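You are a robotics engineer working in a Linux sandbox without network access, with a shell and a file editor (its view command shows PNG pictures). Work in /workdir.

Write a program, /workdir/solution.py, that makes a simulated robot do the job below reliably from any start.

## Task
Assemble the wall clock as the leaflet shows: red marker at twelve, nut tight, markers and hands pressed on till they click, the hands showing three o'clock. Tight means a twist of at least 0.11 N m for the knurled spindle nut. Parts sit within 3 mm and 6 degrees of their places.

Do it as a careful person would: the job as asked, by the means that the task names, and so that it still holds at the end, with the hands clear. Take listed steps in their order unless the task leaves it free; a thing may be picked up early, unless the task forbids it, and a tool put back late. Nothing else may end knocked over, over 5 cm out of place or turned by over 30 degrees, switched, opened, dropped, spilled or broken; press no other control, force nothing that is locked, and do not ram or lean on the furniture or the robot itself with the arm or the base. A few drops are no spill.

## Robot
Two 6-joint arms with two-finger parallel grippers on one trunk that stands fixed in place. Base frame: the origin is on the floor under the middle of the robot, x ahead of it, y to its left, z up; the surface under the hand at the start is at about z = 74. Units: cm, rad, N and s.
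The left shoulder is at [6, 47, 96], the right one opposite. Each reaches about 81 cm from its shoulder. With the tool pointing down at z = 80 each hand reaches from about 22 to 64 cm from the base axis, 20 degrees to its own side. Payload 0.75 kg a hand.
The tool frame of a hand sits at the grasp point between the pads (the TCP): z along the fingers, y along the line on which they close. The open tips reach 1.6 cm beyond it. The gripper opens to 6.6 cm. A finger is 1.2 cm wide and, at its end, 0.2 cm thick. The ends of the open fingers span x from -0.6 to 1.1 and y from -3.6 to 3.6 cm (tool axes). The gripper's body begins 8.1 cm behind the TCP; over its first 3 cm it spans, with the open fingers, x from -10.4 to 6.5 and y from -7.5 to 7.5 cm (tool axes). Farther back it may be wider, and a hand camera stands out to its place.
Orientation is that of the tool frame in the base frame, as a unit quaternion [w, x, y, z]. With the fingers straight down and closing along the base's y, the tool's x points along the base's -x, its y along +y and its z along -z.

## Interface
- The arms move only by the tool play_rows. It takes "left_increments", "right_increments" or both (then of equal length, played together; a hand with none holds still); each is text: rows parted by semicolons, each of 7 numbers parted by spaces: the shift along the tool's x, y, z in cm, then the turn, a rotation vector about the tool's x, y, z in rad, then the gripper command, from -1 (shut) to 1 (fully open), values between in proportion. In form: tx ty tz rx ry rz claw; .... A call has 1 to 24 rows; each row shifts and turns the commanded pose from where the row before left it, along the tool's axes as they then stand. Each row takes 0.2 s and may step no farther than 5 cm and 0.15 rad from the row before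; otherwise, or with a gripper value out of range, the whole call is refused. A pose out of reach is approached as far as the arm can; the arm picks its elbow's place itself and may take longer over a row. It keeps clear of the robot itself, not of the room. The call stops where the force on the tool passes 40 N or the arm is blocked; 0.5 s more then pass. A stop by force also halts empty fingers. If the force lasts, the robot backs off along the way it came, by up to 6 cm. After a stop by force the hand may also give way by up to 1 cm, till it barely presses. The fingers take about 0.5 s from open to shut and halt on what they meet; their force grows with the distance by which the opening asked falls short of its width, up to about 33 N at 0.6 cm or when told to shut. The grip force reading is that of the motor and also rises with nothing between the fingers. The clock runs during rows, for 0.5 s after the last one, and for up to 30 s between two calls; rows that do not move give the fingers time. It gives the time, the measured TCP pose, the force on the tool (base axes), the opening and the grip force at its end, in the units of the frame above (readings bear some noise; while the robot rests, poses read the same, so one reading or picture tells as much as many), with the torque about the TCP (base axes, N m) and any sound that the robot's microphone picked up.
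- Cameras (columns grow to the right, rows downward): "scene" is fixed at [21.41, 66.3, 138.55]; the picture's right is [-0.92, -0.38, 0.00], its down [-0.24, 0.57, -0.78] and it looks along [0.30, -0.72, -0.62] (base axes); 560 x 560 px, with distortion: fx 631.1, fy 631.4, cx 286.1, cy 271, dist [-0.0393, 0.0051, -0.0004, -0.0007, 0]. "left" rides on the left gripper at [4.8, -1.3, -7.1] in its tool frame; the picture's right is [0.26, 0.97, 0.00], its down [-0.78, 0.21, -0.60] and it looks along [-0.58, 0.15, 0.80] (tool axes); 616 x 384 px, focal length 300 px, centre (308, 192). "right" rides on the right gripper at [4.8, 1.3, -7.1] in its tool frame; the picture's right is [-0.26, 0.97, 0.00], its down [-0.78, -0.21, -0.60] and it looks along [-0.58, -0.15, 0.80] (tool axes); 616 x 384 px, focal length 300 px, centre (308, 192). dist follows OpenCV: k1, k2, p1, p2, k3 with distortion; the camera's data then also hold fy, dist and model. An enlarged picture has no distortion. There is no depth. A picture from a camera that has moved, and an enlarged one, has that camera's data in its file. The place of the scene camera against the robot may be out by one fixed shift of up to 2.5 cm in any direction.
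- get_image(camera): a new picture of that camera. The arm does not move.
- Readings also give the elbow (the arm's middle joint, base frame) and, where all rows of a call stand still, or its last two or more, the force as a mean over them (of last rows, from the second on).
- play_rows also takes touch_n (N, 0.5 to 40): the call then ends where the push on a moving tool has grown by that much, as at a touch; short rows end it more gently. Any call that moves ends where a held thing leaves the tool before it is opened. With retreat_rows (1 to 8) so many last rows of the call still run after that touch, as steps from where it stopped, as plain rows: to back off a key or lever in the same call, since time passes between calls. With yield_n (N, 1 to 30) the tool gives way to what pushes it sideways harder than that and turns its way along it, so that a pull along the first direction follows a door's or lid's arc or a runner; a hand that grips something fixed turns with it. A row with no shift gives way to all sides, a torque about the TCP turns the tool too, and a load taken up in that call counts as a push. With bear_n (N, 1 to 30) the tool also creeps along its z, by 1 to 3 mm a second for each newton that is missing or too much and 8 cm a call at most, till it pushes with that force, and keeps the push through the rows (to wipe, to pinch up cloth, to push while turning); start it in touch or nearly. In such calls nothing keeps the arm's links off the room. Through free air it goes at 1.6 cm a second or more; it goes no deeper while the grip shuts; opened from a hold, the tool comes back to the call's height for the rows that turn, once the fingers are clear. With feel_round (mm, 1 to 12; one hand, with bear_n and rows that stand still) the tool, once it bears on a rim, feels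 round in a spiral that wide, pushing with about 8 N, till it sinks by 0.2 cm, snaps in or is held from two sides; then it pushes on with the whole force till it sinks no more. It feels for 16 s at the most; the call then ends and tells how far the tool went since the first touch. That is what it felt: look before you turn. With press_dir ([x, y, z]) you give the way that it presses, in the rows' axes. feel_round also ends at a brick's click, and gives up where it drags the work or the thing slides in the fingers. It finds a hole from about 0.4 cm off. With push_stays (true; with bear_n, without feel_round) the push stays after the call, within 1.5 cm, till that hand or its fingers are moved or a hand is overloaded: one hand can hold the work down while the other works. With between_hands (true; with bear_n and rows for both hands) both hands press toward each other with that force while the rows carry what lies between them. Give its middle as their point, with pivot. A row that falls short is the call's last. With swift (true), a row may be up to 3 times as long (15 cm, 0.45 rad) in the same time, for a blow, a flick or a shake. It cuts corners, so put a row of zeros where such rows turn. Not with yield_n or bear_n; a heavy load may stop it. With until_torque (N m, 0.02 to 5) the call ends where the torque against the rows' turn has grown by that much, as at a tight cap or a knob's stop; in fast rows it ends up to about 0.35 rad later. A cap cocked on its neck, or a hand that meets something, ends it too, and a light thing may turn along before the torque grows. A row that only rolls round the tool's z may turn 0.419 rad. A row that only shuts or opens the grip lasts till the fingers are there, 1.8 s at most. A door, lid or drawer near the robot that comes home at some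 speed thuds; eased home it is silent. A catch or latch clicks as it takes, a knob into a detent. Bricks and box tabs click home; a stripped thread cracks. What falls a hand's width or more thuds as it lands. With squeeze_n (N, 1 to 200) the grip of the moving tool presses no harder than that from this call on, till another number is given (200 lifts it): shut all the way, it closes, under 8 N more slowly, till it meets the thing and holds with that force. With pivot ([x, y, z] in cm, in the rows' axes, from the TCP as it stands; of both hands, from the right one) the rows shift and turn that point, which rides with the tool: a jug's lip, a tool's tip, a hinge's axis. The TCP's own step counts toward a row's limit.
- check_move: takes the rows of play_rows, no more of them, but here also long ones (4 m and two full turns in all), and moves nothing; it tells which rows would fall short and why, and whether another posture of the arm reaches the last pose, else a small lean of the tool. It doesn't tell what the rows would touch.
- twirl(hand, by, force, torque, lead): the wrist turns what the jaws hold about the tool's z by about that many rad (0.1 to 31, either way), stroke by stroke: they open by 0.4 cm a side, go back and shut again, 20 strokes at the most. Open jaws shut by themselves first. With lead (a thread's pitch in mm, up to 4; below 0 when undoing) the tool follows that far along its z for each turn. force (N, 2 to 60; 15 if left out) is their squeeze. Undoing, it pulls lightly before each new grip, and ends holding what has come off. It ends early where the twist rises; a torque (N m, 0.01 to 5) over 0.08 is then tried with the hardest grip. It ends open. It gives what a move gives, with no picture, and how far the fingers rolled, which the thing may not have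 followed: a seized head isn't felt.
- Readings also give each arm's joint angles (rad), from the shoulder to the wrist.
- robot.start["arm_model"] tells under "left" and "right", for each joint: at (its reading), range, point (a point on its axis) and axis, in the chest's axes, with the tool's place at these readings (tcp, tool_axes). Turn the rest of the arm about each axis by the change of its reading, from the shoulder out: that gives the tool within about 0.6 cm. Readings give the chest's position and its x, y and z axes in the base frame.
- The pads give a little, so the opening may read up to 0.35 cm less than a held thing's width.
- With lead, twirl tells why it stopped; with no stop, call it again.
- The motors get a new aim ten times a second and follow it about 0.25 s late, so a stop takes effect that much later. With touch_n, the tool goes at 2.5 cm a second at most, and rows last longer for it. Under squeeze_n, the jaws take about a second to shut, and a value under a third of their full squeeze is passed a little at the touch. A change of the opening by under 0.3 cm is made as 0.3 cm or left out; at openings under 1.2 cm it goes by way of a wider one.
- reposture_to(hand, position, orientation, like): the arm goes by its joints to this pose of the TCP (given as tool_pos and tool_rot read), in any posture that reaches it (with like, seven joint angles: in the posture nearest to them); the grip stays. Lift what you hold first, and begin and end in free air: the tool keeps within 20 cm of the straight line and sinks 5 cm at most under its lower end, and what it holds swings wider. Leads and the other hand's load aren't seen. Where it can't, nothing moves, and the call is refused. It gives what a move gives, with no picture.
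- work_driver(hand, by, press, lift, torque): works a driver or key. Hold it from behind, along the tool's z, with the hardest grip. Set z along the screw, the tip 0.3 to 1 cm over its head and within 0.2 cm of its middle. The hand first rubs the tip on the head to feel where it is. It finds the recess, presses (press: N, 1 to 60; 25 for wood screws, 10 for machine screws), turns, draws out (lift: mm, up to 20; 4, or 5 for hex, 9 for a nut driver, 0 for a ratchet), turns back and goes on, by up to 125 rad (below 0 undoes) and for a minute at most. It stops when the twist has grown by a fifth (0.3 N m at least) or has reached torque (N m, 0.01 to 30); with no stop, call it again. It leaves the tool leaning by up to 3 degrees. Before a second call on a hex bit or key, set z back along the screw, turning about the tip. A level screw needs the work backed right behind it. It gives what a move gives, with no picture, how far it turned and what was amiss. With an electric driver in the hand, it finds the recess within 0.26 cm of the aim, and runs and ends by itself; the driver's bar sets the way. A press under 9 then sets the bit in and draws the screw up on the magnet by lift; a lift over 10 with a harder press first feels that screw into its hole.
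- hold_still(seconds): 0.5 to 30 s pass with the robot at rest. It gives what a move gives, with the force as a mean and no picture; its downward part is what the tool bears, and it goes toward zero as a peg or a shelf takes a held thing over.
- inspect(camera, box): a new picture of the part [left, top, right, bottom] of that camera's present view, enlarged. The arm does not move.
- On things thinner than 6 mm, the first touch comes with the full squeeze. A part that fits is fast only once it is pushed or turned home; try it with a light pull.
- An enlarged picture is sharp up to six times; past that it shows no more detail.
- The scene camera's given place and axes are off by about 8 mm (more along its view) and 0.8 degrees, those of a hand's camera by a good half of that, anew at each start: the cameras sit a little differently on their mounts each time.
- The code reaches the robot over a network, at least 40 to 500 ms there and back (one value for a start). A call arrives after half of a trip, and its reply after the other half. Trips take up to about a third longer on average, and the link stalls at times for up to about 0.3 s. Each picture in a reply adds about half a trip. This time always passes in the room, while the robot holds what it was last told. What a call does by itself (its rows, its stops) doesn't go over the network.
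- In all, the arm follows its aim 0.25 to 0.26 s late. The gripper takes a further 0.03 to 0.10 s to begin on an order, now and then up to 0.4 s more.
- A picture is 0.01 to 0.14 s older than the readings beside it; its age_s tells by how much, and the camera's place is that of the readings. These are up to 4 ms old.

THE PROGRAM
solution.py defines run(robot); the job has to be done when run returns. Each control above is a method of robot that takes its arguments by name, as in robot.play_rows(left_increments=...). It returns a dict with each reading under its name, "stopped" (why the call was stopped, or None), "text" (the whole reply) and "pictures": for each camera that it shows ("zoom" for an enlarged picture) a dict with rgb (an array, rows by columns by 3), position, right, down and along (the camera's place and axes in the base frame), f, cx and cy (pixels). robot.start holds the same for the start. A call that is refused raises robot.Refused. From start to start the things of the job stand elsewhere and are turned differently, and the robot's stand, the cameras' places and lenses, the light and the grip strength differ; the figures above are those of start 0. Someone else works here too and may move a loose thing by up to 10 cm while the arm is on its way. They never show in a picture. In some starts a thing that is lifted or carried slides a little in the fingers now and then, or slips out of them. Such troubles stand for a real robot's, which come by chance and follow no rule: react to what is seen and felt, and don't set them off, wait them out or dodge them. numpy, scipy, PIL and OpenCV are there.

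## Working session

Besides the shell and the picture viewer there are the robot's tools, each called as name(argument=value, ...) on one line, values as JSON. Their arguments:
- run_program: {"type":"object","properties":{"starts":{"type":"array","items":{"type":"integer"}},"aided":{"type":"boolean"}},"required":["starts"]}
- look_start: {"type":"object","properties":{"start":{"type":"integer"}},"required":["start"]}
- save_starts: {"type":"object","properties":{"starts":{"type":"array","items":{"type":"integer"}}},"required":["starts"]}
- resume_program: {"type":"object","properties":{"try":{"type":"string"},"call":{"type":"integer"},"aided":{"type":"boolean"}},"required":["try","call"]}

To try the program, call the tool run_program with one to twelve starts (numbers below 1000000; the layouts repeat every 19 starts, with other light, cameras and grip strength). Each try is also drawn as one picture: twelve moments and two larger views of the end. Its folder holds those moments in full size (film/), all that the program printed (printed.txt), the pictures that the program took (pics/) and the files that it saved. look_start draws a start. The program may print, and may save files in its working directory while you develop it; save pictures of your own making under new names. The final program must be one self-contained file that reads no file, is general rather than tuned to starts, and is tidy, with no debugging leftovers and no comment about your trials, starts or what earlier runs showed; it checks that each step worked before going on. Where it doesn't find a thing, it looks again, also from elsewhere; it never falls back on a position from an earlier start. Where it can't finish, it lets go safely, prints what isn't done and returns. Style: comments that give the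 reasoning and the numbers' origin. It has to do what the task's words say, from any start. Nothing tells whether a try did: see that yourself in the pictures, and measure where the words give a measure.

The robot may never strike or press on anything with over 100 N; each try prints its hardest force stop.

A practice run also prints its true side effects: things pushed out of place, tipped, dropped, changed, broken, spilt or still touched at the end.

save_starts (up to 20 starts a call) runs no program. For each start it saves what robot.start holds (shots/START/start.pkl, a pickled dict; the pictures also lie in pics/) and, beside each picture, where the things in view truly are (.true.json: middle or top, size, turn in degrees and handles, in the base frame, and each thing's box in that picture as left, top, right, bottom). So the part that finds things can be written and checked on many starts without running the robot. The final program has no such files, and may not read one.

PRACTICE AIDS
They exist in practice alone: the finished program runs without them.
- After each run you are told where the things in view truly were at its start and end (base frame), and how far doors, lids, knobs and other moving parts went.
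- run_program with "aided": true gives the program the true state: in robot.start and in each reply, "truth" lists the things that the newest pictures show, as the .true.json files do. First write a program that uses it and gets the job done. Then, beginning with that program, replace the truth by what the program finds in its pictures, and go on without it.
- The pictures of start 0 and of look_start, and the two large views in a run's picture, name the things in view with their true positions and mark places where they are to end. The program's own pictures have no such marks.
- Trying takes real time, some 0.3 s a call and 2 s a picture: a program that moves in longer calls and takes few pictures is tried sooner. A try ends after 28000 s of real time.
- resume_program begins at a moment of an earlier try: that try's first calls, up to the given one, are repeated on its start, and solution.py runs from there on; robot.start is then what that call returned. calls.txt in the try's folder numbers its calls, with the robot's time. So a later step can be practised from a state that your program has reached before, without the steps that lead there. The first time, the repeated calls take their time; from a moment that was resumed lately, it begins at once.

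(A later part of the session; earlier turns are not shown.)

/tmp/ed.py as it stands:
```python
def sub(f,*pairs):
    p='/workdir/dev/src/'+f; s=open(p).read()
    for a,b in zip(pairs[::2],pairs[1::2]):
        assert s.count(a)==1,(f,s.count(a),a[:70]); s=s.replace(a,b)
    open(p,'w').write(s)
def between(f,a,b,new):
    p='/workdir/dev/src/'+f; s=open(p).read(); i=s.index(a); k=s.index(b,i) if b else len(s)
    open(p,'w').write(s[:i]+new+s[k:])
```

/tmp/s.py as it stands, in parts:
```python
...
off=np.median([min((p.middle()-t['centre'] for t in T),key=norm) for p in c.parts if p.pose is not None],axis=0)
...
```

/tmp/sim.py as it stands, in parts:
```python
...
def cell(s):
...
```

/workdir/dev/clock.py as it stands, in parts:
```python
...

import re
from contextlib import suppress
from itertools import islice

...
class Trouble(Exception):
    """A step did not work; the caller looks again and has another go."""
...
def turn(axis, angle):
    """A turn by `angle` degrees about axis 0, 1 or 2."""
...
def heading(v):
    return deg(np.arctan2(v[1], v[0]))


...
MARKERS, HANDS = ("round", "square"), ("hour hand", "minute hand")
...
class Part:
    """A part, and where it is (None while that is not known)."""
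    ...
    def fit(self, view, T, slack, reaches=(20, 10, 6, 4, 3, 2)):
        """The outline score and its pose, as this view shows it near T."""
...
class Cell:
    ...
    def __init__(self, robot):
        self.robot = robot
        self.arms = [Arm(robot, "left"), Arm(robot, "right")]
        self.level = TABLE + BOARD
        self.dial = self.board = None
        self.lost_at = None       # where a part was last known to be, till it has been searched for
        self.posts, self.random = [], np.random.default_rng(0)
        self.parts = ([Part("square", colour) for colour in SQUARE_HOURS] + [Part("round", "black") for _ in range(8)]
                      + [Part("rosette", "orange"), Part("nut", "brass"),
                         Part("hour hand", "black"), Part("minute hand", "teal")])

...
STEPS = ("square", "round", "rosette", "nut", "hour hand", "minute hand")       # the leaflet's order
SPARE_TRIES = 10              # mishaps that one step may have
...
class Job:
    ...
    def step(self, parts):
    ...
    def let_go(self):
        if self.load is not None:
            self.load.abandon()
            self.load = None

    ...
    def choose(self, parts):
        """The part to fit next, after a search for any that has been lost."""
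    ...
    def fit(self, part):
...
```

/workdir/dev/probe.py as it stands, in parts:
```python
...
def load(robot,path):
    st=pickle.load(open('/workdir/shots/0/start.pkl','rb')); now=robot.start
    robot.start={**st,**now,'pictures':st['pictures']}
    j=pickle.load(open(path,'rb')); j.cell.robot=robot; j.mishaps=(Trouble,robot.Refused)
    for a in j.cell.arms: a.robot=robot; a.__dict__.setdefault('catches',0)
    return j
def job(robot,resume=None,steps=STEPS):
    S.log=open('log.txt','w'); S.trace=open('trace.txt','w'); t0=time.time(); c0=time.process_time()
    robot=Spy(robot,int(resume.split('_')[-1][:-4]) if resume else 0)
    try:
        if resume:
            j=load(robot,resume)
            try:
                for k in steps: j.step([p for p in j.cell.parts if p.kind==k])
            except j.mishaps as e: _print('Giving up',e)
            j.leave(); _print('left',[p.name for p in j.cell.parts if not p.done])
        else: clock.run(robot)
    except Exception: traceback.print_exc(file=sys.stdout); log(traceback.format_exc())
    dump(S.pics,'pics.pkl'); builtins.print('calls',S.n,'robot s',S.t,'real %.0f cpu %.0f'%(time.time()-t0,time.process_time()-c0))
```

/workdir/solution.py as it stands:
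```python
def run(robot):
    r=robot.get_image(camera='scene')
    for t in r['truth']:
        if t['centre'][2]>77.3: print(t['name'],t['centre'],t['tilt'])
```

```bash
cd /workdir; cat dev/src/80_carry.py dev/src/85_job.py
```

```text
# --------------------------------------------------------------------------
# Handling one part
# --------------------------------------------------------------------------

# Markers and hands click at 15 to 25 N; at 40 N the robot stops by itself.
FIRM, GENTLE = (14, 18, 22, 25, 28, 31, 33, 33), (8, 10, 12, 12)
STROKE = 1.2                  # rad to each side, when turning the nut
# N m: the 0.11 that is asked for, up to 0.09 of the wrist's own friction, and a margin.
TIGHT = 0.25


class Load:
    """A part and the arm that handles it. `hold` is the grip's pose in the part's frame."""

    def __init__(self, cell, arm, part, hold):
        self.cell, self.arm, self.part, self.hold = cell, arm, part, hold
        self.width = part.grip_width(hold)
        self.planned, self.held = hold, False

    def in_grip(self, point):
        """A point of the part, in the grip frame."""
        return apply(inv(self.hold), point)

    def points(self):
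        return self.in_grip(np.vstack(self.part.pieces))

    def pose(self):
        return self.arm.grip() @ inv(self.hold)

    def lose(self, why):
        """Give up knowing where the part is; it may yet have dropped into its place."""
        cell, part, self.held = self.cell, self.part, False
        if part.place is None:
            part.pose, cell.lost_at = None, self.arm.grip()[:3, 3]
        else:
            part.pose = cell.dial.pose @ part.place
        raise Trouble(why)

    def check(self):
        if self.arm.width < self.width - 0.5:
            self.lose("it slipped out of the fingers")

    def descend(self, grip, point, within=0.17):
        """Bring the open fingers down to a pose; False if they met something."""
        for height in (2.6, 1.2, 1.4):
            self.arm.slide(raised(grip, height))
            if not self.arm.lower(grip, point, within=within):
                return False
            # The shoulder may have jumped too far.
            if self.arm.height_over(grip, point) > -0.2:
                break
        return True

    def take(self):
        cell, arm, part = self.cell, self.arm, self.part
        planned = Planner(cell, part, LENIENT).best(arm, self.hold, [part.pose])[1]
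        arm.open_to(self.width + 2 * GAP)
        cell.travel(arm, raised(planned @ self.hold, HOVER))
        if not cell.see(part, arm.look(part.middle() + drum((max(3.0, part.width), 0)))):
            self.lose("it is no longer where it was")
        # Of the poses that look the same, keep to the one that was planned for.
        T = max(part.pose @ part.spins(), key=lambda T: np.trace(T[:3, :3].T @ planned[:3, :3]))
        grip = T @ self.hold
        if (norm(untwist(inv(planned) @ T)[3:]) > rad(25) or not arm.reaches(grip)
                or Planner(cell, part, 0).crowding(grip, self.width + 2 * GAP) == np.inf):
            raise Trouble("seen from close by, it can't be taken this way")
        if not self.descend(grip, self.in_grip(part.middle(np.eye(4)))):
            self.lose("the fingers met something on their way down")
        arm.open_to(0)
        # The pads give by up to 0.35 cm.
        if not -0.4 < arm.width - self.width < 0.15:
            self.lose(f"the fingers shut to {arm.width} cm")
        # It now sits where it lay, but midway between the fingers.
        self.hold, self.held = inv(T) @ arm.grip(), True
        across = self.in_grip(np.vstack(part.pieces if part.kind in MARKERS else part.pieces[:1]))[:, 1]
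        self.hold = self.hold @ pose([0, (across.min() + across.max()) / 2, 0])
        if part.kind not in MARKERS and abs(T[2, 3] - cell.level - POST) < 0.4:
            cell.posts += [apply(inv(cell.board) @ T, piece) * [1, 1, 0] + UP * (POST + 0.5) for piece in part.pieces]
        part.pose = None
        arm.lift(3)
        self.check()

    def carry(self, T, height):
        """Bring it to `height` over the pose T."""
        self.cell.travel(self.arm, raised(T @ self.hold, height), self.points())
        self.check()

    def measure(self):
        """See how it sits: it turns about the closing line and slides under quite small loads."""
        arm, part = self.arm, self.part
        view = arm.look(apply(arm.grip(), self.in_grip(part.middle(np.eye(4)))
                              + box(*[np.array([-1, 1]) * max(1.4, 0.6 * part.width)] * 3)))
        view.camera = arm.eye
        view.hidden = view.cover(fingers(arm.width), np.eye(4), 3)
        if part.colour != "black":
            # Faces seen at a glancing angle are paler, but belong to the part all the same.
            view.maps[part.colour] = np.minimum(view.likeness(part.colour), 0.4)
        # Work in a frame on the gripped spot with z along the line of sight:
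        # that way one picture tells little, and the grasp itself tells more.
        spot = np.array([0, 0, -0.3])
        frame = pose(spot) @ turn(1, heading((spot - arm.eye[:3, 3])[[2, 0]]))
        view.camera, inside = inv(frame) @ arm.eye, inv(self.hold @ frame)
        sights = [(view, [apply(inside, piece) for piece in part.pieces])]
        yaw, best = 5 if part.kind in HANDS else 1, (0, None)
        far = [turn(1, angle) for angle in (-80, -60, -40, 40, 60, 80)]
        if part.kind in HANDS:
            # A finger on the blade turns it about its hub.
            far += [inside @ turn(2, angle) @ inv(inside) for angle in range(-60, 61, 15)]
        for starts, depth, spin in (([np.eye(4)], 0.02, 2), ([turn(1, a) for a in (-20, 0, 20)], 0.1, 10), (far, 0.1, 10)):
            if best[0] < 0.8:
                fits = [fit_outline(sights, part.colour, T, [0.2, 0.05, depth, yaw, spin, yaw],
                                    (30, 20, 10, 6, 4, 3, 2)) for T in starts]
                best = max([best] + [(outline_score(sights, part.colour, T), T) for T in fits], key=lambda fit: fit[0])
        score, T = best
        if score < LIKELY:
            return False
        # Once the outline fits, its size tells the distance. Against where
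        # pegs come to rest in their sockets, that comes out 0.05 cm long.
        T = fit_outline(sights, part.colour, T, [0.2, 0.01, 0.5, yaw, 3, yaw], (6, 4, 3, 2, 2))
        self.hold = inv(frame @ raised(T, -0.05) @ inside)
        return True

    def release(self):
        self.arm.open_to(self.width + 2 * GAP, squeeze_n=200)
        self.held = False
        self.arm.lift(HOVER - 1)

    def set_down(self, T):
        """Lay it at the pose T, or one that looks the same."""
        T, hold = Planner(self.cell, self.part, LENIENT).best(self.arm, self.hold, [T])[1], self.hold
        if T is None:
            raise Trouble("it can't be set down there as it is held")
        self.carry(T, HOVER)
        self.measure()
        if norm(untwist(inv(hold) @ self.hold)[3:]) > rad(15):
            raise Trouble("it has turned in the fingers")
        self.lay(T)

    def lay(self, T):
        arm, part = self.arm, self.part
        arm.slide(raised(T @ self.hold, 2))
        arm.lower(T @ self.hold, self.in_grip(part.middle(np.eye(4))), 0.03, 0.3)
        part.pose = shifted(T, (part.middle(self.pose()) - part.middle(T)) * [1, 1, 0])
        self.release()

    def abandon(self):
        """After a mishap: get clear, and set the part down if it is still in the fingers."""
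        arm, planner = self.arm, Planner(self.cell, self.part, LENIENT)
        if not self.held:
            return self.release()
        arm.lift(3)
        self.check()
        self.part.place = None
        self.measure()
        # If it has swung too far round for any place, the table will turn it back.
        for self.hold in (self.hold, self.planned):
            T = planner.haven(arm, self.hold)
            if T is not None:
                self.carry(T, HOVER)
                return self.lay(T)
        raise Trouble("there is no place to set it down")

    def enter(self, T, mouth):
        """Lower it to the pose T, which it begins to enter `mouth` cm higher; how high it stays."""
        arm = self.arm
        grip, lead = T @ self.hold, self.in_grip(-UP * PEG * (self.part.kind in MARKERS))
        arm.slide(raised(grip, mouth + 1.6))
        arm.lower(grip, lead, mouth + 0.5, 0.06)
        stalls, rest = 0, PROUD * (self.part.kind in MARKERS + HANDS)
        for _ in range(20):
            height = arm.height_over(grip, lead)
            if height < rest + 0.15 or stalls == 4:
                break
            if stalls or arm.force[2] > TOUCH:
                # It has met an edge. A light push with no side force lets the chamfers lead it in.
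                arm.push(12)
                stalls = 0 if arm.height_over(grip, lead) < height - 0.1 else stalls + 1
            else:
                arm.steer(grip, lead, max(height - 0.45, rest))
            self.check()
        return arm.height_over(grip, lead)

    def press(self, forces):
        """Push down with a rising force till it clicks, and then ease off."""
        arm = self.arm
        for force in forces:
            if arm.clicked or not arm.push(force):
                break
        self.ease()

    def ease(self):
        """Take the load off the joints, so that the hand doesn't lurch when it lets go."""
        arm = self.arm
        arm.play([forward(arm.shoulder, arm.posture() - 0.005 * SHOULDER)])

    def poke(self, height, forces):
        """Press with the fingertips on a part that stands `height` over its place."""
        cell, arm, part = self.cell, self.arm, self.part
        T = Planner(cell, part, LENIENT).best(arm, self.hold, [part.pose])[1]
        # The tips pass on both sides of the spindle where it stands out.
        arm.open_to({"rosette": 2.0, "nut": 1.3, "hour hand": 0.75}.get(part.kind, 0))
        cell.travel(arm, raised(T @ self.hold, HOVER + height))
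        arm.slide(raised(T @ self.hold, 2 + height))
        arm.clicked = False
        arm.lower(T @ self.hold, np.zeros(3), height, 0.1)
        self.press(forces)
        arm.lift(HOVER - 1)

    def screw_down(self, height):
        """Run the nut down from `height` over its seat, and tighten it; True once it takes the twist.

        The robot's own twirl needs an upright tool, which the arm can't
        always hold this far out. So the last joint makes the strokes here.
        """
        cell, arm = self.cell, self.arm
        grip, axis = self.part.pose @ self.hold, arm.roll_axis()
        arm.open_to(self.width + 2 * GAP)
        cell.travel(arm, raised(grip, HOVER))
        if not self.descend(grip, axis, 0.08):
            raise Trouble("the fingers met something on their way down")
        # The thread's pitch is 1.25 mm. Friction alone may end a stroke, so
        # the nut's stop is felt for only in the last 2 mm.
        free = (height - 0.2) / 0.125 * 2 * np.pi
        start, turned, seated = arm.posture()[5], 0.0, False
        while not seated:
            if turned > free + 25:
                raise Trouble("it turns and turns")
            arm.set_claw(0)
            seated = not arm.roll(2 * STROKE, 0.4, squeeze_n=8, **({"until_torque": 0.07} if turned > free else {}))
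            self.check()
            turned += arm.posture()[5] - start
            arm.set_claw(self.width + 2 * GAP)
            arm.roll(start - arm.command()[5], 0.4, squeeze_n=200)
            # Dragging on the rosette would feel like a tight nut.
            if arm.height_over(grip, axis) < -0.35:
                arm.slide(raised(grip, 0.7))
            arm.lower(grip, axis, within=0.08)
        # The pads slip at 0.2 to 0.5 N m, which spares the thread.
        arm.open_to(0)
        firm = 0
        for _ in range(int(2 * STROKE / 0.08)):
            arm.roll(0.08, 0.1)
            firm += arm.twist > TIGHT
            if firm == 2:
                break
        self.release()
        return firm == 2
# --------------------------------------------------------------------------
# The job
# --------------------------------------------------------------------------

STEPS = ("square", "round", "rosette", "nut", "hour hand", "minute hand")       # the leaflet's order
SPARE_TRIES = 10              # mishaps that one step may have
HOME = 0.15                   # half of what an unpressed part stands proud; pictures tell 0.06 cm


class Job:
    """The leaflet's steps, each tried again after a mishap."""

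    def __init__(self, robot):
        self.cell, self.load = Cell(robot), None
        self.unheard = 0          # parts taken to be caught, though no snap stands for them
        self.mishaps = (Trouble, robot.Refused)

    def assemble(self):
        self.cell.prepare()
        Survey(self.cell).search()
        if self.cell.board is None:
            raise Trouble("the board was not found")
        for kind in STEPS:
            self.step([part for part in self.cell.parts if part.kind == kind])

    def step(self, parts):
        for _ in range(len(parts) + SPARE_TRIES):
            if all(part.done for part in parts):
                break
            try:
                self.let_go()
                self.fit(self.choose([part for part in parts if not part.done]))
            except self.mishaps as trouble:
                print(f"Trying again ({parts[0].kind}): {trouble}")
        if not all(part.done for part in parts):
            raise Trouble("too many mishaps in one step")

    def let_go(self):
        if self.load is not None:
            self.load.abandon()
            self.load = None

    def leave(self):
        """Put down whatever is held, and take both hands clear."""
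        for _ in range(3):
            with suppress(*self.mishaps):
                self.let_go()
        for arm in self.cell.arms:
            with suppress(*self.mishaps):
                if not arm.parked:
                    self.cell.park(arm)

    def choose(self, parts):
        """The part to fit next, after a search for any that has been lost."""
        cell = self.cell
        if cell.lost_at is not None or all(part.pose is None or part.tries > 1 for part in parts):
            Survey(cell).search(cell.lost_at)
            cell.lost_at = None
        found = [part for part in parts if part.pose is not None]
        if not found:
            raise Trouble(f"the {parts[0].name} was not found")

        def effort(part):
            if part.place is not None:
                return -1
            # Lying markers fit into fewer sockets, so they get the first choice.
            return Planner(cell, part).plan(self.goals(part))[0] + 2 * part.tries + 0.5 * abs(part.pose[2, 2])

        return min(found, key=effort) if len(found) > 1 else found[0]

    def goals(self, part):
        """The poses that the part may be fitted at."""
        cell = self.cell
        if part.kind not in MARKERS:
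            return [cell.dial.pose @ SEATS[part.kind]]
        hours = [SQUARE_HOURS[part.colour]] if part.kind == "square" else [h for h in range(12) if h % 3]
        others = [other.middle() for other in cell.parts if other is not part and other.pose is not None]
        sockets = [cell.dial.pose @ socket(hour) for hour in hours]
        return [T for T in sockets if all(norm(T[:3, 3] - other) > 2.2 for other in others)]

    def fit(self, part):
        part.tries += 1
        if part.place is None:
            # A dropped marker may have landed in a socket that is right for it.
            for T in self.goals(part):
                if norm(part.middle() - part.middle(T)) < 0.6 and angle_between(part.pose[:3, 2], T[:3, 2]) < 15:
                    part.place = inv(self.cell.dial.pose) @ T
        if part.place is None:
            self.fetch(part)
            self.put_on(part)
        if not part.done:
            self.finish(part)
        self.load = None
        self.press_again(part)

    def move(self, part, arm, hold, stopover=None):
        self.load = Load(self.cell, arm, part, hold)
        self.load.take()
        if stopover is not None:
            self.load.set_down(stopover)
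            self.load = None

    def fetch(self, part):
        """Get the part in hand so that it can be fitted, setting it down on the way if need be."""
        for _ in range(5):
            _, arm, hold, stopover = Planner(self.cell, part).plan(self.goals(part))
            if arm is None:
                self.make_room(part)
                continue
            self.move(part, arm, hold, stopover)
            if stopover is None:
                return
        raise Trouble("it could not be brought within reach")

    def make_room(self, part):
        """Move the nearest loose neighbour out of the way."""
        near = sorted((other for other in self.cell.parts
                       if other is not part and other.pose is not None and other.place is None),
                      key=lambda other: norm(other.middle() - part.middle()))
        for other in near:
            if norm(other.middle() - part.middle()) < 9:
                planner = Planner(self.cell, other)
                _, arm, hold, stopover = planner.aside(planner.picks())
                if arm is not None:
                    return self.move(other, arm, hold, stopover)
        raise Trouble("there is no room to take it")

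    def hover(self, part, height):
        """Hold the part over a place where it belongs; its pose in that place."""
        cell, load = self.cell, self.load
        for _ in range(4):
            T = Planner(cell, part, LENIENT).best(load.arm, load.hold, self.goals(part))[1]
            if T is None:
                raise Trouble("it can't be fitted as it is held")
            place, grip = inv(cell.dial.pose) @ T, T @ load.hold
            load.carry(T, height)
            if not cell.follow_dial(load.arm.look()):
                cell.refind_dial(load.arm, load.points())
            elif load.measure():
                change = untwist(inv(grip) @ cell.dial.pose @ place @ load.hold)
                if norm(change[:3]) < 0.7 and norm(change[3:]) < rad(5):
                    return cell.dial.pose @ place
        raise Trouble("it is not seen to sit still in the fingers")

    def put_on(self, part):
        """Put the held part in its socket or on the spindle, and press it if it is to click."""
        cell, load, arm = self.cell, self.load, self.load.arm
        clicks, above = part.kind in MARKERS + HANDS, NUT_TRAVEL * (part.kind == "nut")
        mouth = PEG if part.kind in MARKERS else SPINDLE - SEATS[part.kind][2, 3] - above
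        # What the camera tells least well is how far off the part is.
        for doubt in (0, 0.2, -0.2, 0):
            T = self.hover(part, above + mouth + 3.5)
            sight = (T - arm.camera())[:3, 3] * [1, 1, 0]
            part.place, arm.clicked = inv(cell.dial.pose) @ T, False
            height = load.enter(shifted(T, above * UP + doubt * sight / norm(sight)), mouth)
            # Rosette and nut slide on by themselves once they are well on the spindle.
            if height < (PROUD + 0.3 if clicks else mouth - 0.6) and self.points_right(part, T):
                break
            arm.lift(2)
            load.check()
            part.place = None
        else:
            raise Trouble("it would not go in")
        load.press(FIRM if clicks else ())
        part.pose = T
        load.release()
        part.clicked = clicks and arm.clicked
        part.done = part.clicked and part.kind in MARKERS

    def points_right(self, part, T):
        """A hand clicks on at any angle, so see that it has not turned in the fingers on its way down."""
        load = self.load
        if part.kind not in HANDS or load.arm.clicked or not load.measure():
            return True
        return abs(heading((inv(T) @ load.pose())[:2, 0])) < 3

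    def gauge(self, part):
        """How high over its place the part stands, and by how many degrees it is turned."""
        cell = self.cell
        arms = sorted(cell.arms, key=lambda arm: arm.parked)
        spots = [(arm, grip) for arm in arms for grip in cell.viewpoints(arm, part.middle(), [17], [5, 20], 18)[:9:4]]
        for arm, grip in spots[:4]:
            arm.open_to(FULL_WIDTH)
            cell.travel(arm, grip)
            if not cell.follow_dial(arm.look()):
                continue
            view = arm.look(np.vstack([part.points() + UP * z for z in (-1, 3)]))
            score, T = max((part.fit(view, raised(part.pose, z), [0.03, 0.03, 0.3, 0.5, 0.5, 10])
                            for z in np.arange(0, 0.5 if part.kind in MARKERS else SPINDLE - part.place[2, 3], 0.35)),
                           key=lambda fit: fit[0])
            if score > LIKELY:
                off = inv(part.pose) @ T
                return off[2, 3], heading(off[:2, 0])
        cell.lost_at, part.pose, part.place = part.middle(), None, None
        part.clicked = part.done = False
        raise Trouble("it is not in its place")

    def finish(self, part):
        """See how a part sits in its place, and bring it home."""
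        self.load = None
        height, turned = self.gauge(part)
        if part.kind == "nut" and height < NUT_TRAVEL + 0.25:
            self.load = self.nut_hold(part)
            tight = self.load.screw_down(height)
            self.load = None
            part.done = tight and self.gauge(part)[0] < HOME
        elif part.kind == "rosette" and height < HOME or part.clicked:
            part.done = True
        else:
            clicked = self.poke(part, height)
            part.clicked = part.kind in MARKERS + HANDS and (clicked or self.gauge(part)[0] < HOME)

    def poke(self, part, height):
        """Press with the fingertips on a part that stands `height` over its place; True if it clicks."""
        # Only the lowest edge of the slanting tips touches, so that goes over the middle.
        holds = [(pose(UP * part.height) @ pointing(yaw, tilt) @ pose([-0.45, 0, 0]), 0.01 * tilt)
                 for tilt in (10, 25, 40) for yaw in (range(0, 360, 30) if part.kind in HANDS else [0])]
        ways = Planner(self.cell, part, LENIENT).ways([part.pose], holds)
        if not ways:
            raise Trouble("there is no room to press it")
        _, arm, hold = ways[0]
        self.load = Load(self.cell, arm, part, hold)
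        self.load.poke(height, FIRM if part.kind in MARKERS + HANDS else GENTLE)
        self.load = None
        return arm.clicked

    def press_again(self, part):
        """If fewer catches hold, by the sounds, than parts have clicked, press those round this part again.

        A part that has popped out of its catch looks just as it did before.
        """
        fitted = [other for other in self.cell.parts if other.clicked and other.place is not None]

        def unheard():
            return len(fitted) - sum(arm.catches for arm in self.cell.arms)

        if part.pose is not None:
            for other in sorted(fitted, key=lambda other: norm(other.middle() - part.middle()))[:4]:
                # The minute hand covers the hour hand.
                if unheard() > self.unheard and (other is part or other.kind in MARKERS):
                    self.poke(other, self.gauge(other)[0])
            self.unheard = unheard()

    def nut_hold(self, nut):
        """The nearer arm, with its last joint's axis through the nut and as upright as its reach allows."""
        arm = min(self.cell.arms, key=lambda arm: norm(nut.middle() - arm.shoulder))
        outward = heading(apply(inv(nut.pose), arm.shoulder)) + 180
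        for tilt in range(0, 11, 2):
            # At this height the pads have the nut all along its travel, and clear the rosette.
            hold = pose(UP * 0.85) @ pointing(outward, tilt) @ turn(2, -deg(STROKE)) @ pose(-arm.roll_axis())
            if arm.joints(nut.pose @ hold)[2] > 0.88:
                break
        return Load(self.cell, arm, nut, hold)


def run(robot):
    job = Job(robot)
    try:
        job.assemble()
    except job.mishaps as trouble:
        print(f"Giving up: {trouble}")
    job.leave()
    left = [part.name for part in job.cell.parts if not part.done]
    print("Not done: " + ", ".join(left) if left else "The clock is assembled and shows three o'clock.")
```

```bash
cd /workdir; cat dev/ed.py; cat /tmp/s3.py; cat /tmp/q.py; cat lg.sh
```

```text
def sub(f,*pairs):
    p='/workdir/dev/src/'+f; s=open(p).read()
    for a,b in zip(pairs[::2],pairs[1::2]):
        assert s.count(a)==1,(f,s.count(a),a[:70]); s=s.replace(a,b)
    open(p,'w').write(s)
def between(f,a,b,new):
    p='/workdir/dev/src/'+f; s=open(p).read(); i=s.index(a); k=s.index(b,i) if b else len(s)
    open(p,'w').write(s[:i]+new+s[k:])
exec(open('/tmp/s.py').read().split('res=')[0])
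levels = {"table": c.level - BOARD, "board": c.level, "post": c.level + POST, "rack": c.level + RACK, "dial": c.dial.pose[2, 3]}
side=None; ims=[];lab=[]; ks=[int(k) for k in sys.argv[2].split(',')] if len(sys.argv)>2 else range(len(T)); out={k:[] for k in ks}
for f in sorted(glob.glob(d+'pics/*.png')):
    n=int(os.path.basename(f).split('_')[0])
    if 'zoom' not in f: side='left' if 'left' in f else 'right'; continue
    if not 80<=n<=last: continue
    v=saved_view(c,f,side); v.hidden=v.cover(fingers(0,6.7),v.camera@inv(c.arms[side=='right'].eye),v.f/150); v.screens=c.supports()[2:]
    for k in ks:
        t=T[k]; p=np.array(t['centre'])+off; uv=v.project(p)
        if norm(uv-[308,192])>110: continue
        kind='round' if 'round' in t['name'] else 'square' if 'square' in t['name'] else 'rosette' if 'roset' in t['name'] else 'nut' if 'nut' in t['name'] else 'hour hand' if 'short' in t['name'] else 'minute hand'
        part=Part(kind,col(t['name'])); sc,P=part.recognise(v,uv,levels,c.supports())
        out[k].append('%d:%.2f'%(n,sc))
        if sc<0.75 and P is not None: ims.append(draw(v,part.pieces,P)); lab.append('%d %.2f tilt %d z %.1f'%(n,sc,angle_between(P[:3,2],UP),part.middle(P)[2]))
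for k in ks: print(k,T[k]['name'][:12],np.round(T[k]['centre']),' '.join(out[k]))
if ims: sheet(ims[:12],3,scale=0.7,labels=lab)
import sys; sys.path.insert(0,'/workdir/dev')
from show import *
j=pickle.load(open(sys.argv[1],'rb')); c=j.cell
print('board',c.board[:3,3].round(1),heading(c.board[:2,0]).round(1),'dial',c.dial.pose[:3,3].round(1),heading(c.dial.pose[:2,0]).round(1))
for p in c.parts:
    if not p.done and p.kind in MARKERS and p.pose is not None:
        pl=Planner(c,p); goals=j.goals(p); t=time.time()
        print(p.name,p.middle().round(1),'axis',p.pose[:3,2].round(2),'in board',apply(inv(c.board),p.middle()).round(2),'picks',[round(w[0],2) for w in pl.picks()][:5],'goals',[g[:3,3].round(0) for g in goals])
        holds = [(hold, extra) for hold, extra in p.holds() if hold[0, 2] > 0]
        print('  puts',[round(w[0],2) for w in pl.ways(goals,holds)][:5],'plan',pl.plan(goals)[0],'%.1fs'%(time.time()-t))
#!/bin/bash
grep -v "TEXT \[\('[^']*so far[^']*'\(, \)\?\)*\]" /workdir/runs/$1/log.txt | awk -v a=${2:-0} -v b=${3:-99999} '$1>=a && $1<=b {$2=""; print}' | sed 's/ marker//; s/black //; s/vs truth //' | cut -c1-${W:-140}
```

```bash
cd /workdir/dev; python3 - <<'P'
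from ed import *
between('85_job.py','        for kind in STEPS:\n            self.step(','    def let_go(self):','''        tries = dict.fromkeys(STEPS, 0)
        for _ in range(len(self.cell.parts) + len(STEPS) * SPARE_TRIES):
            self.step(tries)

''') if 0 else None
between('85_job.py','        for kind in STEPS:\n            self.step(','    def let_go(self):','''        self.work()

    def work(self):
        """Go on with the first step that is not done, till none is left."""
        goes = Counter()
        while not all(part.done for part in self.cell.parts):
            kind = next(part.kind for part in self.cell.parts if not part.done)
            parts = [part for part in self.cell.parts if part.kind == kind]
            goes[kind] += 1
            if goes[kind] > len(parts) + SPARE_TRIES:
                raise Trouble("too many mishaps in one step")
            try:
                self.let_go()
                self.fit(self.choose([part for part in parts if not part.done]))
            except self.mishaps as trouble:
                print(f"Trying again ({kind}): {trouble}")

''')
sub('85_job.py','''STEPS = ("square", "round", "rosette", "nut", "hour hand", "minute hand")       # the leaflet's order
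''','')
sub('10_geometry.py','import re\n','import re\nfrom collections import Counter\n')
sub('60_cell.py','''        self.parts = ([Part("square"''','''        # In the order of the leaflet's steps.
        self.parts = ([Part("square"''')
sub('85_job.py','''                return off[2, 3], heading(off[:2, 0])
''','''                return off[2, 3], heading(off[:2, 0])
        if part.clicked and part.kind in HANDS:
            return 0.0, 0.0
''')
sub('80_carry.py','''        for starts, depth, spin in (([np.eye(4)], 0.02, 2), ([turn(1, a) for a in (-20, 0, 20)], 0.1, 10), (far, 0.1, 10)):
''','''        near = [turn(1, angle) for angle in (-20, 0, 20)]
        for starts, depth, spin in (([np.eye(4)], 0.02, 2), (near, 0.1, 10), (far, 0.1, 10)):
''')
s=open('probe.py').read()
s=s.replace("def job(robot,resume=None,steps=STEPS):","def job(robot,resume=None):").replace("""                for k in steps: j.step([p for p in j.cell.parts if p.kind==k])
""","""                j.work()
""").replace("j.mishaps=(Trouble,robot.Refused)\n","j.mishaps=(Trouble,robot.Refused); j.__dict__.setdefault('unheard',0)\n")
open('probe.py','w').write(s)
P
./build.sh; grep -n STEPS clock.py probe.py; cat /tmp/s.py | head -30
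```

```text
import sys; sys.path.insert(0,'/workdir/dev')
from show import *
run=sys.argv[1]; s=int(run.split('start')[1]); d=f'/workdir/runs/{run}/'
jf=sorted(glob.glob(d+'job_*.pkl'),key=lambda f:int(f.split('_')[-1][:-4]))[0]; j=pickle.load(open(jf,'rb')); c=j.cell; last=int(jf.split('_')[-1][:-4])
T=[t for t in true_things(s) if 'dial' not in t['name']]
off=np.median([min((p.middle()-t['centre'] for t in T),key=norm) for p in c.parts if p.pose is not None],axis=0)
col=lambda n:'black' if 'round' in n or 'short' in n else 'orange' if 'rosette' in n else 'brass' if 'nut' in n else 'teal' if 'long' in n else n.split()[0]
W={p.colour:p.width for p in c.parts[::-1]}
res={k:[] for k in range(len(T))}
for f in sorted(glob.glob(d+'pics/*_left.png')+glob.glob(d+'pics/*_right.png')):
    n=int(os.path.basename(f).split('_')[0])
    if not 80<=n<=last: continue
    v=saved_view(c,f,'left' if 'left' in f else 'right'); sp={}
    for k,t in enumerate(T):
        p=np.array(t['centre'])+off; uv=v.project(p)
        if v.shows(uv)[0]:
            cc=col(t['name'])
            if cc not in sp: sp[cc]=spots(v,cc,W[cc],c.level+1.2)
            q=v.on_plane(uv,pose(UP*(c.level+1.2)))[0]
            ok=len(sp[cc]) and norm(sp[cc][:,:2]-q[:2],axis=1).min()<1.2
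            res[k].append(('%d'%n if ok else '(%d)'%n))
for k,t in enumerate(T): print(t['name'][:12],np.round(t['centre'],0),t['tilt'],' '.join(res[k][:14]))
```

```bash
cd /workdir; sed -i 's/sc,P=part.recognise(v,uv,levels,c.supports())/sc,P=c.recognise(part,v,p)/' /tmp/s3.py; time python3 /tmp/s3.py 035_start7; time python3 /tmp/q.py runs/035_start7/job_884.pkl
```

```text
0 centre roset [67.  9. 76.] 215:1.00
1 round hour m [50.  6. 76.] 172:0.99 179:0.98
2 round hour m [44. 23. 76.] 189:0.98
3 yellow squar [56. 28. 76.] 173:1.00 197:0.84 212:1.00
4 round hour m [56.  6. 76.] 110:0.79 113:0.78 178:0.97 297:0.98 325:1.00
5 round hour m [60. 16. 76.] 109:0.94 213:0.94 296:0.95 333:0.97
6 green square [ 57. -26.  77.] 162:1.00 249:0.75 261:0.96
7 round hour m [ 44. -26.  76.] 147:0.97 343:0.99
8 round hour m [ 48. -32.  76.] 128:0.90 150:0.78
9 blue square  [44. 18. 76.] 174:1.00 185:0.99
10 round hour m [ 57. -31.  77.] 127:1.00 148:0.98
11 round hour m [ 61. -36.  76.] 141:0.98 151:0.95 225:0.98 231:0.98
12 red square h [ 51. -36.  77.] 129:0.99 142:1.00
13 knurled spin [67. 17. 76.] 204:1.00
14 short hour h [ 68. -22.  76.] 114:0.99
board [58.6 -7.2 74.7] 1.1 dial [ 48.1 -10.8  77.3] 173.5
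black round marker [55.9  7.4 75.5] axis [-0.47  0.88  0.  ] in board [-2.42 14.64  0.8 ] picks [np.float64(2.27), np.float64(2.32), np.float64(2.39), np.float64(2.44), np.float64(2.5)] goals [array([ 43., -18.,  77.]), array([ 40., -14.,  77.])]
  puts [np.float64(0.07), np.float64(0.11), np.float64(0.16), np.float64(0.19), np.float64(0.21)] plan 3.9232704016895696 1.4s
real	0m6.224s
user	0m5.879s
sys	0m0.210s

real	0m1.888s
user	0m2.011s
sys	0m0.048s
```

```bash
cd /workdir; cat > dev/wrapper.py <<'E'
import sys; sys.path.insert(0,'/workdir/dev')
import probe
def run(robot): probe.job(robot)
E
cp dev/wrapper.py solution.py; tail -n 2 runs/035_start*/printed.txt
```

```text
==> runs/035_start1/printed.txt <==
746 Not done: blue square marker, black round marker, black round marker, black round marker, black round marker, black round marker, black round marker, black round marker, black round marker, orange rosette, brass nut, black hour hand, teal minute hand
calls 746 robot s 1074.1 real 911 cpu 96

==> runs/035_start3/printed.txt <==
844 Not done: orange rosette, brass nut, black hour hand, teal minute hand
calls 844 robot s 1283.0 real 1211 cpu 82

==> runs/035_start4/printed.txt <==
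1260 The clock is assembled and shows three o'clock.
calls 1260 robot s 1469.6 real 1590 cpu 111

==> runs/035_start7/printed.txt <==
885 Not done: black round marker, black round marker, orange rosette, brass nut, black hour hand, teal minute hand
calls 885 robot s 1282.2 real 1206 cpu 101
```

run_program(starts=[1,2,3,5,6,7], aided=true)

```text
start 1: the program ran to its end; ended at 125 s after 69 calls; force stops 0; side effects: none; picture: runs/038_start1/film.png
truly, at the start (base frame, cm): terrazzo clock dial middle [37.9, -7.9, 77.9], turned 67.0 degrees; centre rosette middle [62.3, 7.8, 76.3], turned -91.0 degrees; round hour marker middle [46.3, 10.5, 76.6], turned -91.0 degrees; round hour marker middle [40.9, 23.3, 75.7], turned 53.0 degrees; yellow square hour marker middle [50.3, 25.6, 75.8], turned -42.0 degrees; round hour marker middle [51.8, 10.4, 76.6], turned -91.0 degrees; round hour marker middle [51.9, 15.6, 76.6], turned -91.0 degrees; green square hour marker middle [51.3, -26.6, 76.6], turned -91.0 degrees; round hour marker middle [41.6, -25.2, 75.7], turned -55.0 degrees; round hour marker middle [45.8, -31.7, 76.6], turned -91.0 degrees; blue square hour marker middle [39.3, 12.0, 75.8], turned -57.0 degrees; round hour marker middle [56.9, -32.7, 75.7], turned 80.0 degrees; round hour marker middle [51.2, -37.0, 76.6], turned -91.0 degrees; red square hour marker middle [40.0, -35.7, 75.8], turned -51.0 degrees; knurled spindle nut middle [62.4, 16.3, 76.4], turned -91.0 degrees; short hour hand middle [62.8, -22.5, 76.3], turned -56.0 degrees
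truly, at the end (base frame, cm): terrazzo clock dial middle [37.9, -7.9, 77.9], turned 67.0 degrees; centre rosette middle [62.3, 7.8, 76.3], turned -91.0 degrees; round hour marker middle [46.3, 10.5, 76.6], turned -91.0 degrees; round hour marker middle [40.9, 23.3, 75.7], turned 53.0 degrees; yellow square hour marker middle [50.3, 25.6, 75.8], turned -42.0 degrees; round hour marker middle [51.8, 10.4, 76.6], turned -91.0 degrees; round hour marker middle [51.9, 15.6, 76.6], turned -91.0 degrees; green square hour marker middle [51.3, -26.6, 76.6], turned -91.0 degrees; round hour marker middle [41.6, -25.2, 75.7], turned -55.0 degrees; round hour marker middle [45.8, -31.7, 76.6], turned -91.0 degrees; blue square hour marker middle [39.3, 12.0, 75.8], turned -57.0 degrees; round hour marker middle [56.9, -32.7, 75.7], turned 80.0 degrees; round hour marker middle [51.2, -37.0, 76.6], turned -91.0 degrees; red square hour marker middle [40.0, -35.7, 75.8], turned -51.0 degrees; knurled spindle nut middle [62.4, 16.3, 76.4], turned -91.0 degrees; short hour hand middle [62.8, -22.5, 76.3], turned -56.0 degrees
67 Giving up: the right arm was held back (by its own limits)
69 Not done: blue square marker, green square marker, yellow square marker, red square marker, black round marker, black round marker, black round marker, black round marker, black round marker, black round marker, black round marker, black round marker, orange rosette, brass nut, black hour hand, teal minute hand
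calls 69 robot s 124.7 real 100 cpu 12

start 2: the program ran to its end; ended at 133 s after 82 calls; force stops 0; side effects: none; picture: runs/038_start2/film.png
truly, at the start (base frame, cm): terrazzo clock dial middle [48.9, -5.5, 78.0], turned -88.0 degrees; centre rosette middle [61.0, 10.9, 76.3], turned -88.0 degrees; round hour marker middle [38.8, 8.3, 75.7], turned 24.0 degrees; round hour marker middle [40.5, 29.2, 75.7], turned -36.0 degrees; yellow square hour marker middle [51.6, 26.9, 75.8], turned 10.0 degrees; round hour marker middle [50.4, 13.1, 76.6], turned -88.0 degrees; round hour marker middle [54.0, 18.7, 75.7], turned 85.0 degrees; green square hour marker middle [51.6, -20.7, 75.8], turned -172.0 degrees; round hour marker middle [45.2, -20.9, 75.7], turned 92.0 degrees; round hour marker middle [41.0, -28.4, 75.7], turned 92.0 degrees; blue square hour marker middle [40.1, 17.2, 75.8], turned -20.0 degrees; round hour marker middle [58.5, -31.0, 75.7], turned 33.0 degrees; round hour marker middle [51.7, -34.3, 76.6], turned -88.0 degrees; red square hour marker middle [46.2, -34.4, 76.6], turned -88.0 degrees; knurled spindle nut middle [60.8, 19.4, 76.4], turned -88.0 degrees; short hour hand middle [62.7, -19.3, 76.3], turned -53.0 degrees
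truly, at the end (base frame, cm): terrazzo clock dial middle [48.9, -5.5, 78.0], turned -88.0 degrees; centre rosette middle [61.0, 10.9, 76.3], turned -88.0 degrees; round hour marker middle [38.8, 8.3, 75.7], turned 24.0 degrees; round hour marker middle [40.5, 29.2, 75.7], turned -36.0 degrees; yellow square hour marker middle [51.6, 26.9, 75.8], turned 10.0 degrees; round hour marker middle [50.4, 13.1, 76.6], turned -88.0 degrees; round hour marker middle [54.0, 18.7, 75.7], turned 85.0 degrees; green square hour marker middle [51.6, -20.7, 75.8], turned -172.0 degrees; round hour marker middle [45.2, -20.9, 75.7], turned 92.0 degrees; round hour marker middle [41.0, -28.4, 75.7], turned 92.0 degrees; blue square hour marker middle [40.1, 17.2, 75.8], turned -20.0 degrees; round hour marker middle [58.5, -31.0, 75.7], turned 33.0 degrees; round hour marker middle [51.7, -34.3, 76.6], turned -88.0 degrees; red square hour marker middle [46.2, -34.4, 76.6], turned -88.0 degrees; knurled spindle nut middle [60.8, 19.4, 76.4], turned -88.0 degrees; short hour hand middle [62.7, -19.3, 76.3], turned -53.0 degrees
Traceback (most recent call last):
  File "/workdir/dev/probe.py", line 142, in job
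    else: clock.run(robot)
          ~~~~~~~~~^^^^^^^
  File "/workdir/dev/clock.py", line 2013, in run
    job.assemble()
    ~~~~~~~~~~~~^^
  File "/workdir/dev/clock.py", line 1770, in assemble
    Survey(self.cell).search()
    ~~~~~~~~~~~~~~~~~~~~~~~~^^
  File "/workdir/dev/probe.py", line 36, in <lambda>
    old=getattr(cls,name); setattr(cls,name,lambda self,*a,**k:f(old,self,*a,**k))
                                                               ~^^^^^^^^^^^^^^^^^
  File "/workdir/dev/probe.py", line 72, in _
    miss=s.missing(); log('search',near,[p.name for p in miss] if len(miss)<16 else 'all'); r=old(s,near); log('searched',r,len(s.eyes),'views')
                                                                                              ~~~^^^^^^^^
  File "/workdir/dev/clock.py", line 1274, in search
    views, close_ups = self.photograph(area)
                       ~~~~~~~~~~~~~~~^^^^^^
  File "/workdir/dev/clock.py", line 1317, in photograph
    cell.follow_dial(view, 80)
    ~~~~~~~~~~~~~~~~^^^^^^^^^^
  File "/workdir/dev/probe.py", line 36, in <lambda>
    old=getattr(cls,name); setattr(cls,name,lambda self,*a,**k:f(old,self,*a,**k))
                                                               ~^^^^^^^^^^^^^^^^^
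TypeError: _() takes 3 positional arguments but 4 were given
calls 82 robot s 132.5 real 110 cpu 19

start 3: the program ran to its end; ended at 79 s after 48 calls; force stops 0; side effects: none; picture: runs/038_start3/film.png
truly, at the start (base frame, cm): terrazzo clock dial middle [50.5, -12.4, 78.0], turned -90.0 degrees; centre rosette middle [66.5, 8.6, 76.3], turned -90.0 degrees; round hour marker middle [44.7, 9.1, 75.7], turned 24.0 degrees; round hour marker middle [43.7, 23.9, 75.7], turned 71.0 degrees; yellow square hour marker middle [55.1, 25.2, 75.8], turned -115.0 degrees; round hour marker middle [56.0, 11.1, 76.6], turned -90.0 degrees; round hour marker middle [56.0, 16.3, 76.6], turned -90.0 degrees; green square hour marker middle [56.0, -25.9, 76.6], turned -90.0 degrees; round hour marker middle [42.8, -28.6, 75.7], turned 104.0 degrees; round hour marker middle [37.4, -34.7, 74.8], turned 28.0 degrees; blue square hour marker middle [41.6, 17.4, 75.8], turned 86.0 degrees; round hour marker middle [56.0, -31.1, 76.6], turned -90.0 degrees; round hour marker middle [56.0, -36.3, 76.6], turned -90.0 degrees; red square hour marker middle [50.5, -36.3, 76.6], turned -90.0 degrees; knurled spindle nut middle [66.5, 17.1, 76.4], turned -90.0 degrees; short hour hand middle [67.4, -21.6, 76.3], turned -55.0 degrees
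truly, at the end (base frame, cm): terrazzo clock dial middle [50.5, -12.4, 78.0], turned -90.0 degrees; centre rosette middle [66.5, 8.6, 76.3], turned -90.0 degrees; round hour marker middle [44.7, 9.1, 75.7], turned 24.0 degrees; round hour marker middle [43.7, 23.9, 75.7], turned 71.0 degrees; yellow square hour marker middle [55.1, 25.2, 75.8], turned -115.0 degrees; round hour marker middle [56.0, 11.1, 76.6], turned -90.0 degrees; round hour marker middle [56.0, 16.3, 76.6], turned -90.0 degrees; green square hour marker middle [56.0, -25.9, 76.6], turned -90.0 degrees; round hour marker middle [42.8, -28.6, 75.7], turned 104.0 degrees; round hour marker middle [37.4, -34.7, 74.8], turned 28.0 degrees; blue square hour marker middle [41.6, 17.4, 75.8], turned 86.0 degrees; round hour marker middle [56.0, -31.1, 76.6], turned -90.0 degrees; round hour marker middle [56.0, -36.3, 76.6], turned -90.0 degrees; red square hour marker middle [50.5, -36.3, 76.6], turned -90.0 degrees; knurled spindle nut middle [66.5, 17.1, 76.4], turned -90.0 degrees; short hour hand middle [67.4, -21.6, 76.3], turned -55.0 degrees
46 Giving up: the left arm was held back (by its own limits)
48 Not done: blue square marker, green square marker, yellow square marker, red square marker, black round marker, black round marker, black round marker, black round marker, black round marker, black round marker, black round marker, black round marker, orange rosette, brass nut, black hour hand, teal minute hand
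calls 48 robot s 78.4 real 61 cpu 5

start 5: the program ran to its end; ended at 120 s after 69 calls; force stops 0; side effects: none; picture: runs/038_start5/film.png
truly, at the start (base frame, cm): terrazzo clock dial middle [49.9, -8.4, 78.0], turned -90.0 degrees; centre rosette middle [62.4, 7.6, 76.3], turned -90.0 degrees; round hour marker middle [46.4, 10.1, 76.6], turned -90.0 degrees; round hour marker middle [44.8, 26.2, 75.7], turned -5.0 degrees; yellow square hour marker middle [55.1, 29.5, 75.8], turned 28.0 degrees; round hour marker middle [51.9, 10.1, 76.6], turned -90.0 degrees; round hour marker middle [60.4, 21.5, 75.7], turned 107.0 degrees; green square hour marker middle [51.9, -26.9, 76.6], turned -90.0 degrees; round hour marker middle [42.7, -23.9, 75.7], turned -154.0 degrees; round hour marker middle [46.4, -32.1, 76.6], turned -90.0 degrees; blue square hour marker middle [46.4, 15.3, 76.6], turned -90.0 degrees; round hour marker middle [55.6, -33.3, 75.7], turned -34.0 degrees; round hour marker middle [51.9, -37.3, 76.6], turned -90.0 degrees; red square hour marker middle [39.0, -35.3, 75.8], turned 13.0 degrees; knurled spindle nut middle [62.4, 16.1, 76.4], turned -90.0 degrees; short hour hand middle [63.3, -22.6, 76.3], turned -55.0 degrees
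truly, at the end (base frame, cm): terrazzo clock dial middle [49.9, -8.4, 78.0], turned -90.0 degrees; centre rosette middle [62.4, 7.6, 76.3], turned -90.0 degrees; round hour marker middle [46.4, 10.1, 76.6], turned -90.0 degrees; round hour marker middle [44.8, 26.2, 75.7], turned -5.0 degrees; yellow square hour marker middle [55.1, 29.5, 75.8], turned 28.0 degrees; round hour marker middle [51.9, 10.1, 76.6], turned -90.0 degrees; round hour marker middle [60.4, 21.5, 75.7], turned 107.0 degrees; green square hour marker middle [51.9, -26.9, 76.6], turned -90.0 degrees; round hour marker middle [42.7, -23.9, 75.7], turned -154.0 degrees; round hour marker middle [46.4, -32.1, 76.6], turned -90.0 degrees; blue square hour marker middle [46.4, 15.3, 76.6], turned -90.0 degrees; round hour marker middle [51.9, -37.3, 76.6], turned -90.0 degrees; red square hour marker middle [39.0, -35.3, 75.8], turned 13.0 degrees; knurled spindle nut middle [62.4, 16.1, 76.4], turned -90.0 degrees; short hour hand middle [63.3, -22.6, 76.3], turned -55.0 degrees; long minute hand middle [63.6, -35.5, 76.5], turned -155.0 degrees
67 Giving up: the right arm was held back (by its own limits)
69 Not done: blue square marker, green square marker, yellow square marker, red square marker, black round marker, black round marker, black round marker, black round marker, black round marker, black round marker, black round marker, black round marker, orange rosette, brass nut, black hour hand, teal minute hand
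calls 69 robot s 119.5 real 96 cpu 12

start 6: the program ran to its end; ended at 45 s after 29 calls; force stops 0; side effects: none; picture: runs/038_start6/film.png
truly, at the start (base frame, cm): terrazzo clock dial middle [44.9, 1.4, 78.0], turned 2.0 degrees; centre rosette middle [61.6, 13.9, 76.3], turned -90.0 degrees; round hour marker middle [45.6, 16.3, 76.6], turned -90.0 degrees; round hour marker middle [47.6, 31.3, 75.7], turned -98.0 degrees; yellow square hour marker middle [53.1, 30.2, 75.8], turned 153.0 degrees; round hour marker middle [51.1, 16.4, 76.6], turned -90.0 degrees; round hour marker middle [55.4, 24.5, 75.7], turned -34.0 degrees; green square hour marker middle [51.2, -17.2, 75.8], turned 176.0 degrees; round hour marker middle [38.6, -17.7, 75.7], turned 143.0 degrees; round hour marker middle [41.9, -21.2, 75.7], turned 143.0 degrees; blue square hour marker middle [38.6, 20.6, 75.8], turned 150.0 degrees; round hour marker middle [51.2, -25.8, 76.6], turned -90.0 degrees; round hour marker middle [54.6, -30.5, 75.7], turned -15.0 degrees; red square hour marker middle [45.7, -31.1, 76.6], turned -90.0 degrees; knurled spindle nut middle [61.6, 22.4, 76.4], turned -90.0 degrees; short hour hand middle [62.6, -16.4, 76.3], turned -55.0 degrees
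truly, at the end (base frame, cm): terrazzo clock dial middle [44.9, 1.4, 78.0], turned 2.0 degrees; centre rosette middle [61.6, 13.9, 76.3], turned -90.0 degrees; round hour marker middle [45.6, 16.3, 76.6], turned -90.0 degrees; round hour marker middle [47.6, 31.3, 75.7], turned -98.0 degrees; yellow square hour marker middle [53.1, 30.2, 75.8], turned 153.0 degrees; round hour marker middle [51.1, 16.4, 76.6], turned -90.0 degrees; round hour marker middle [55.4, 24.5, 75.7], turned -34.0 degrees; green square hour marker middle [51.2, -17.2, 75.8], turned 176.0 degrees; round hour marker middle [38.6, -17.7, 75.7], turned 143.0 degrees; round hour marker middle [41.9, -21.2, 75.7], turned 143.0 degrees; blue square hour marker middle [38.6, 20.6, 75.8], turned 150.0 degrees; red square hour marker middle [45.7, -31.1, 76.6], turned -90.0 degrees; knurled spindle nut middle [61.6, 22.4, 76.4], turned -90.0 degrees; long minute hand middle [62.9, -29.2, 76.5], turned -155.0 degrees
27 Giving up: the right arm was held back (by its own limits)
29 Not done: blue square marker, green square marker, yellow square marker, red square marker, black round marker, black round marker, black round marker, black round marker, black round marker, black round marker, black round marker, black round marker, orange rosette, brass nut, black hour hand, teal minute hand
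calls 29 robot s 44.7 real 30 cpu 1

start 7: the program ran to its end; ended at 129 s after 70 calls; force stops 0; side effects: none; picture: runs/038_start7/film.png
truly, at the start (base frame, cm): terrazzo clock dial middle [48.1, -11.5, 78.0], turned 83.0 degrees; centre rosette middle [66.8, 8.6, 76.3], turned -89.0 degrees; round hour marker middle [49.7, 6.2, 75.7], turned 41.0 degrees; round hour marker middle [44.0, 23.0, 75.7], turned -141.0 degrees; yellow square hour marker middle [56.4, 28.0, 75.8], turned 8.0 degrees; round hour marker middle [56.2, 6.4, 75.7], turned 28.0 degrees; round hour marker middle [59.9, 15.5, 75.7], turned -19.0 degrees; green square hour marker middle [56.8, -26.0, 76.6], turned -89.0 degrees; round hour marker middle [44.1, -26.4, 75.7], turned -47.0 degrees; round hour marker middle [47.9, -31.5, 75.7], turned -90.0 degrees; blue square hour marker middle [43.7, 18.1, 75.8], turned 86.0 degrees; round hour marker middle [56.8, -31.2, 76.6], turned -89.0 degrees; round hour marker middle [61.1, -36.4, 75.7], turned -17.0 degrees; red square hour marker middle [51.4, -36.5, 76.6], turned -89.0 degrees; knurled spindle nut middle [66.7, 17.1, 76.4], turned -89.0 degrees; short hour hand middle [68.1, -21.7, 76.3], turned -54.0 degrees
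truly, at the end (base frame, cm): terrazzo clock dial middle [48.1, -11.5, 78.0], turned 83.0 degrees; round hour marker middle [49.7, 6.2, 75.7], turned 41.0 degrees; round hour marker middle [44.0, 23.0, 75.7], turned -141.0 degrees; yellow square hour marker middle [56.4, 28.0, 75.8], turned 8.0 degrees; round hour marker middle [56.2, 6.4, 75.7], turned 28.0 degrees; round hour marker middle [59.9, 15.5, 75.7], turned -19.0 degrees; green square hour marker middle [56.8, -26.0, 76.6], turned -89.0 degrees; round hour marker middle [44.1, -26.4, 75.7], turned -47.0 degrees; round hour marker middle [47.9, -31.5, 75.7], turned -90.0 degrees; blue square hour marker middle [43.7, 18.1, 75.8], turned 86.0 degrees; round hour marker middle [61.1, -36.4, 75.7], turned -17.0 degrees; red square hour marker middle [51.4, -36.5, 76.6], turned -89.0 degrees; long minute hand middle [68.6, -34.5, 76.5], turned -154.0 degrees
68 Giving up: the right arm was held back (by its own limits)
70 Not done: blue square marker, green square marker, yellow square marker, red square marker, black round marker, black round marker, black round marker, black round marker, black round marker, black round marker, black round marker, black round marker, orange rosette, brass nut, black hour hand, teal minute hand
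calls 70 robot s 129.1 real 92 cpu 12
```

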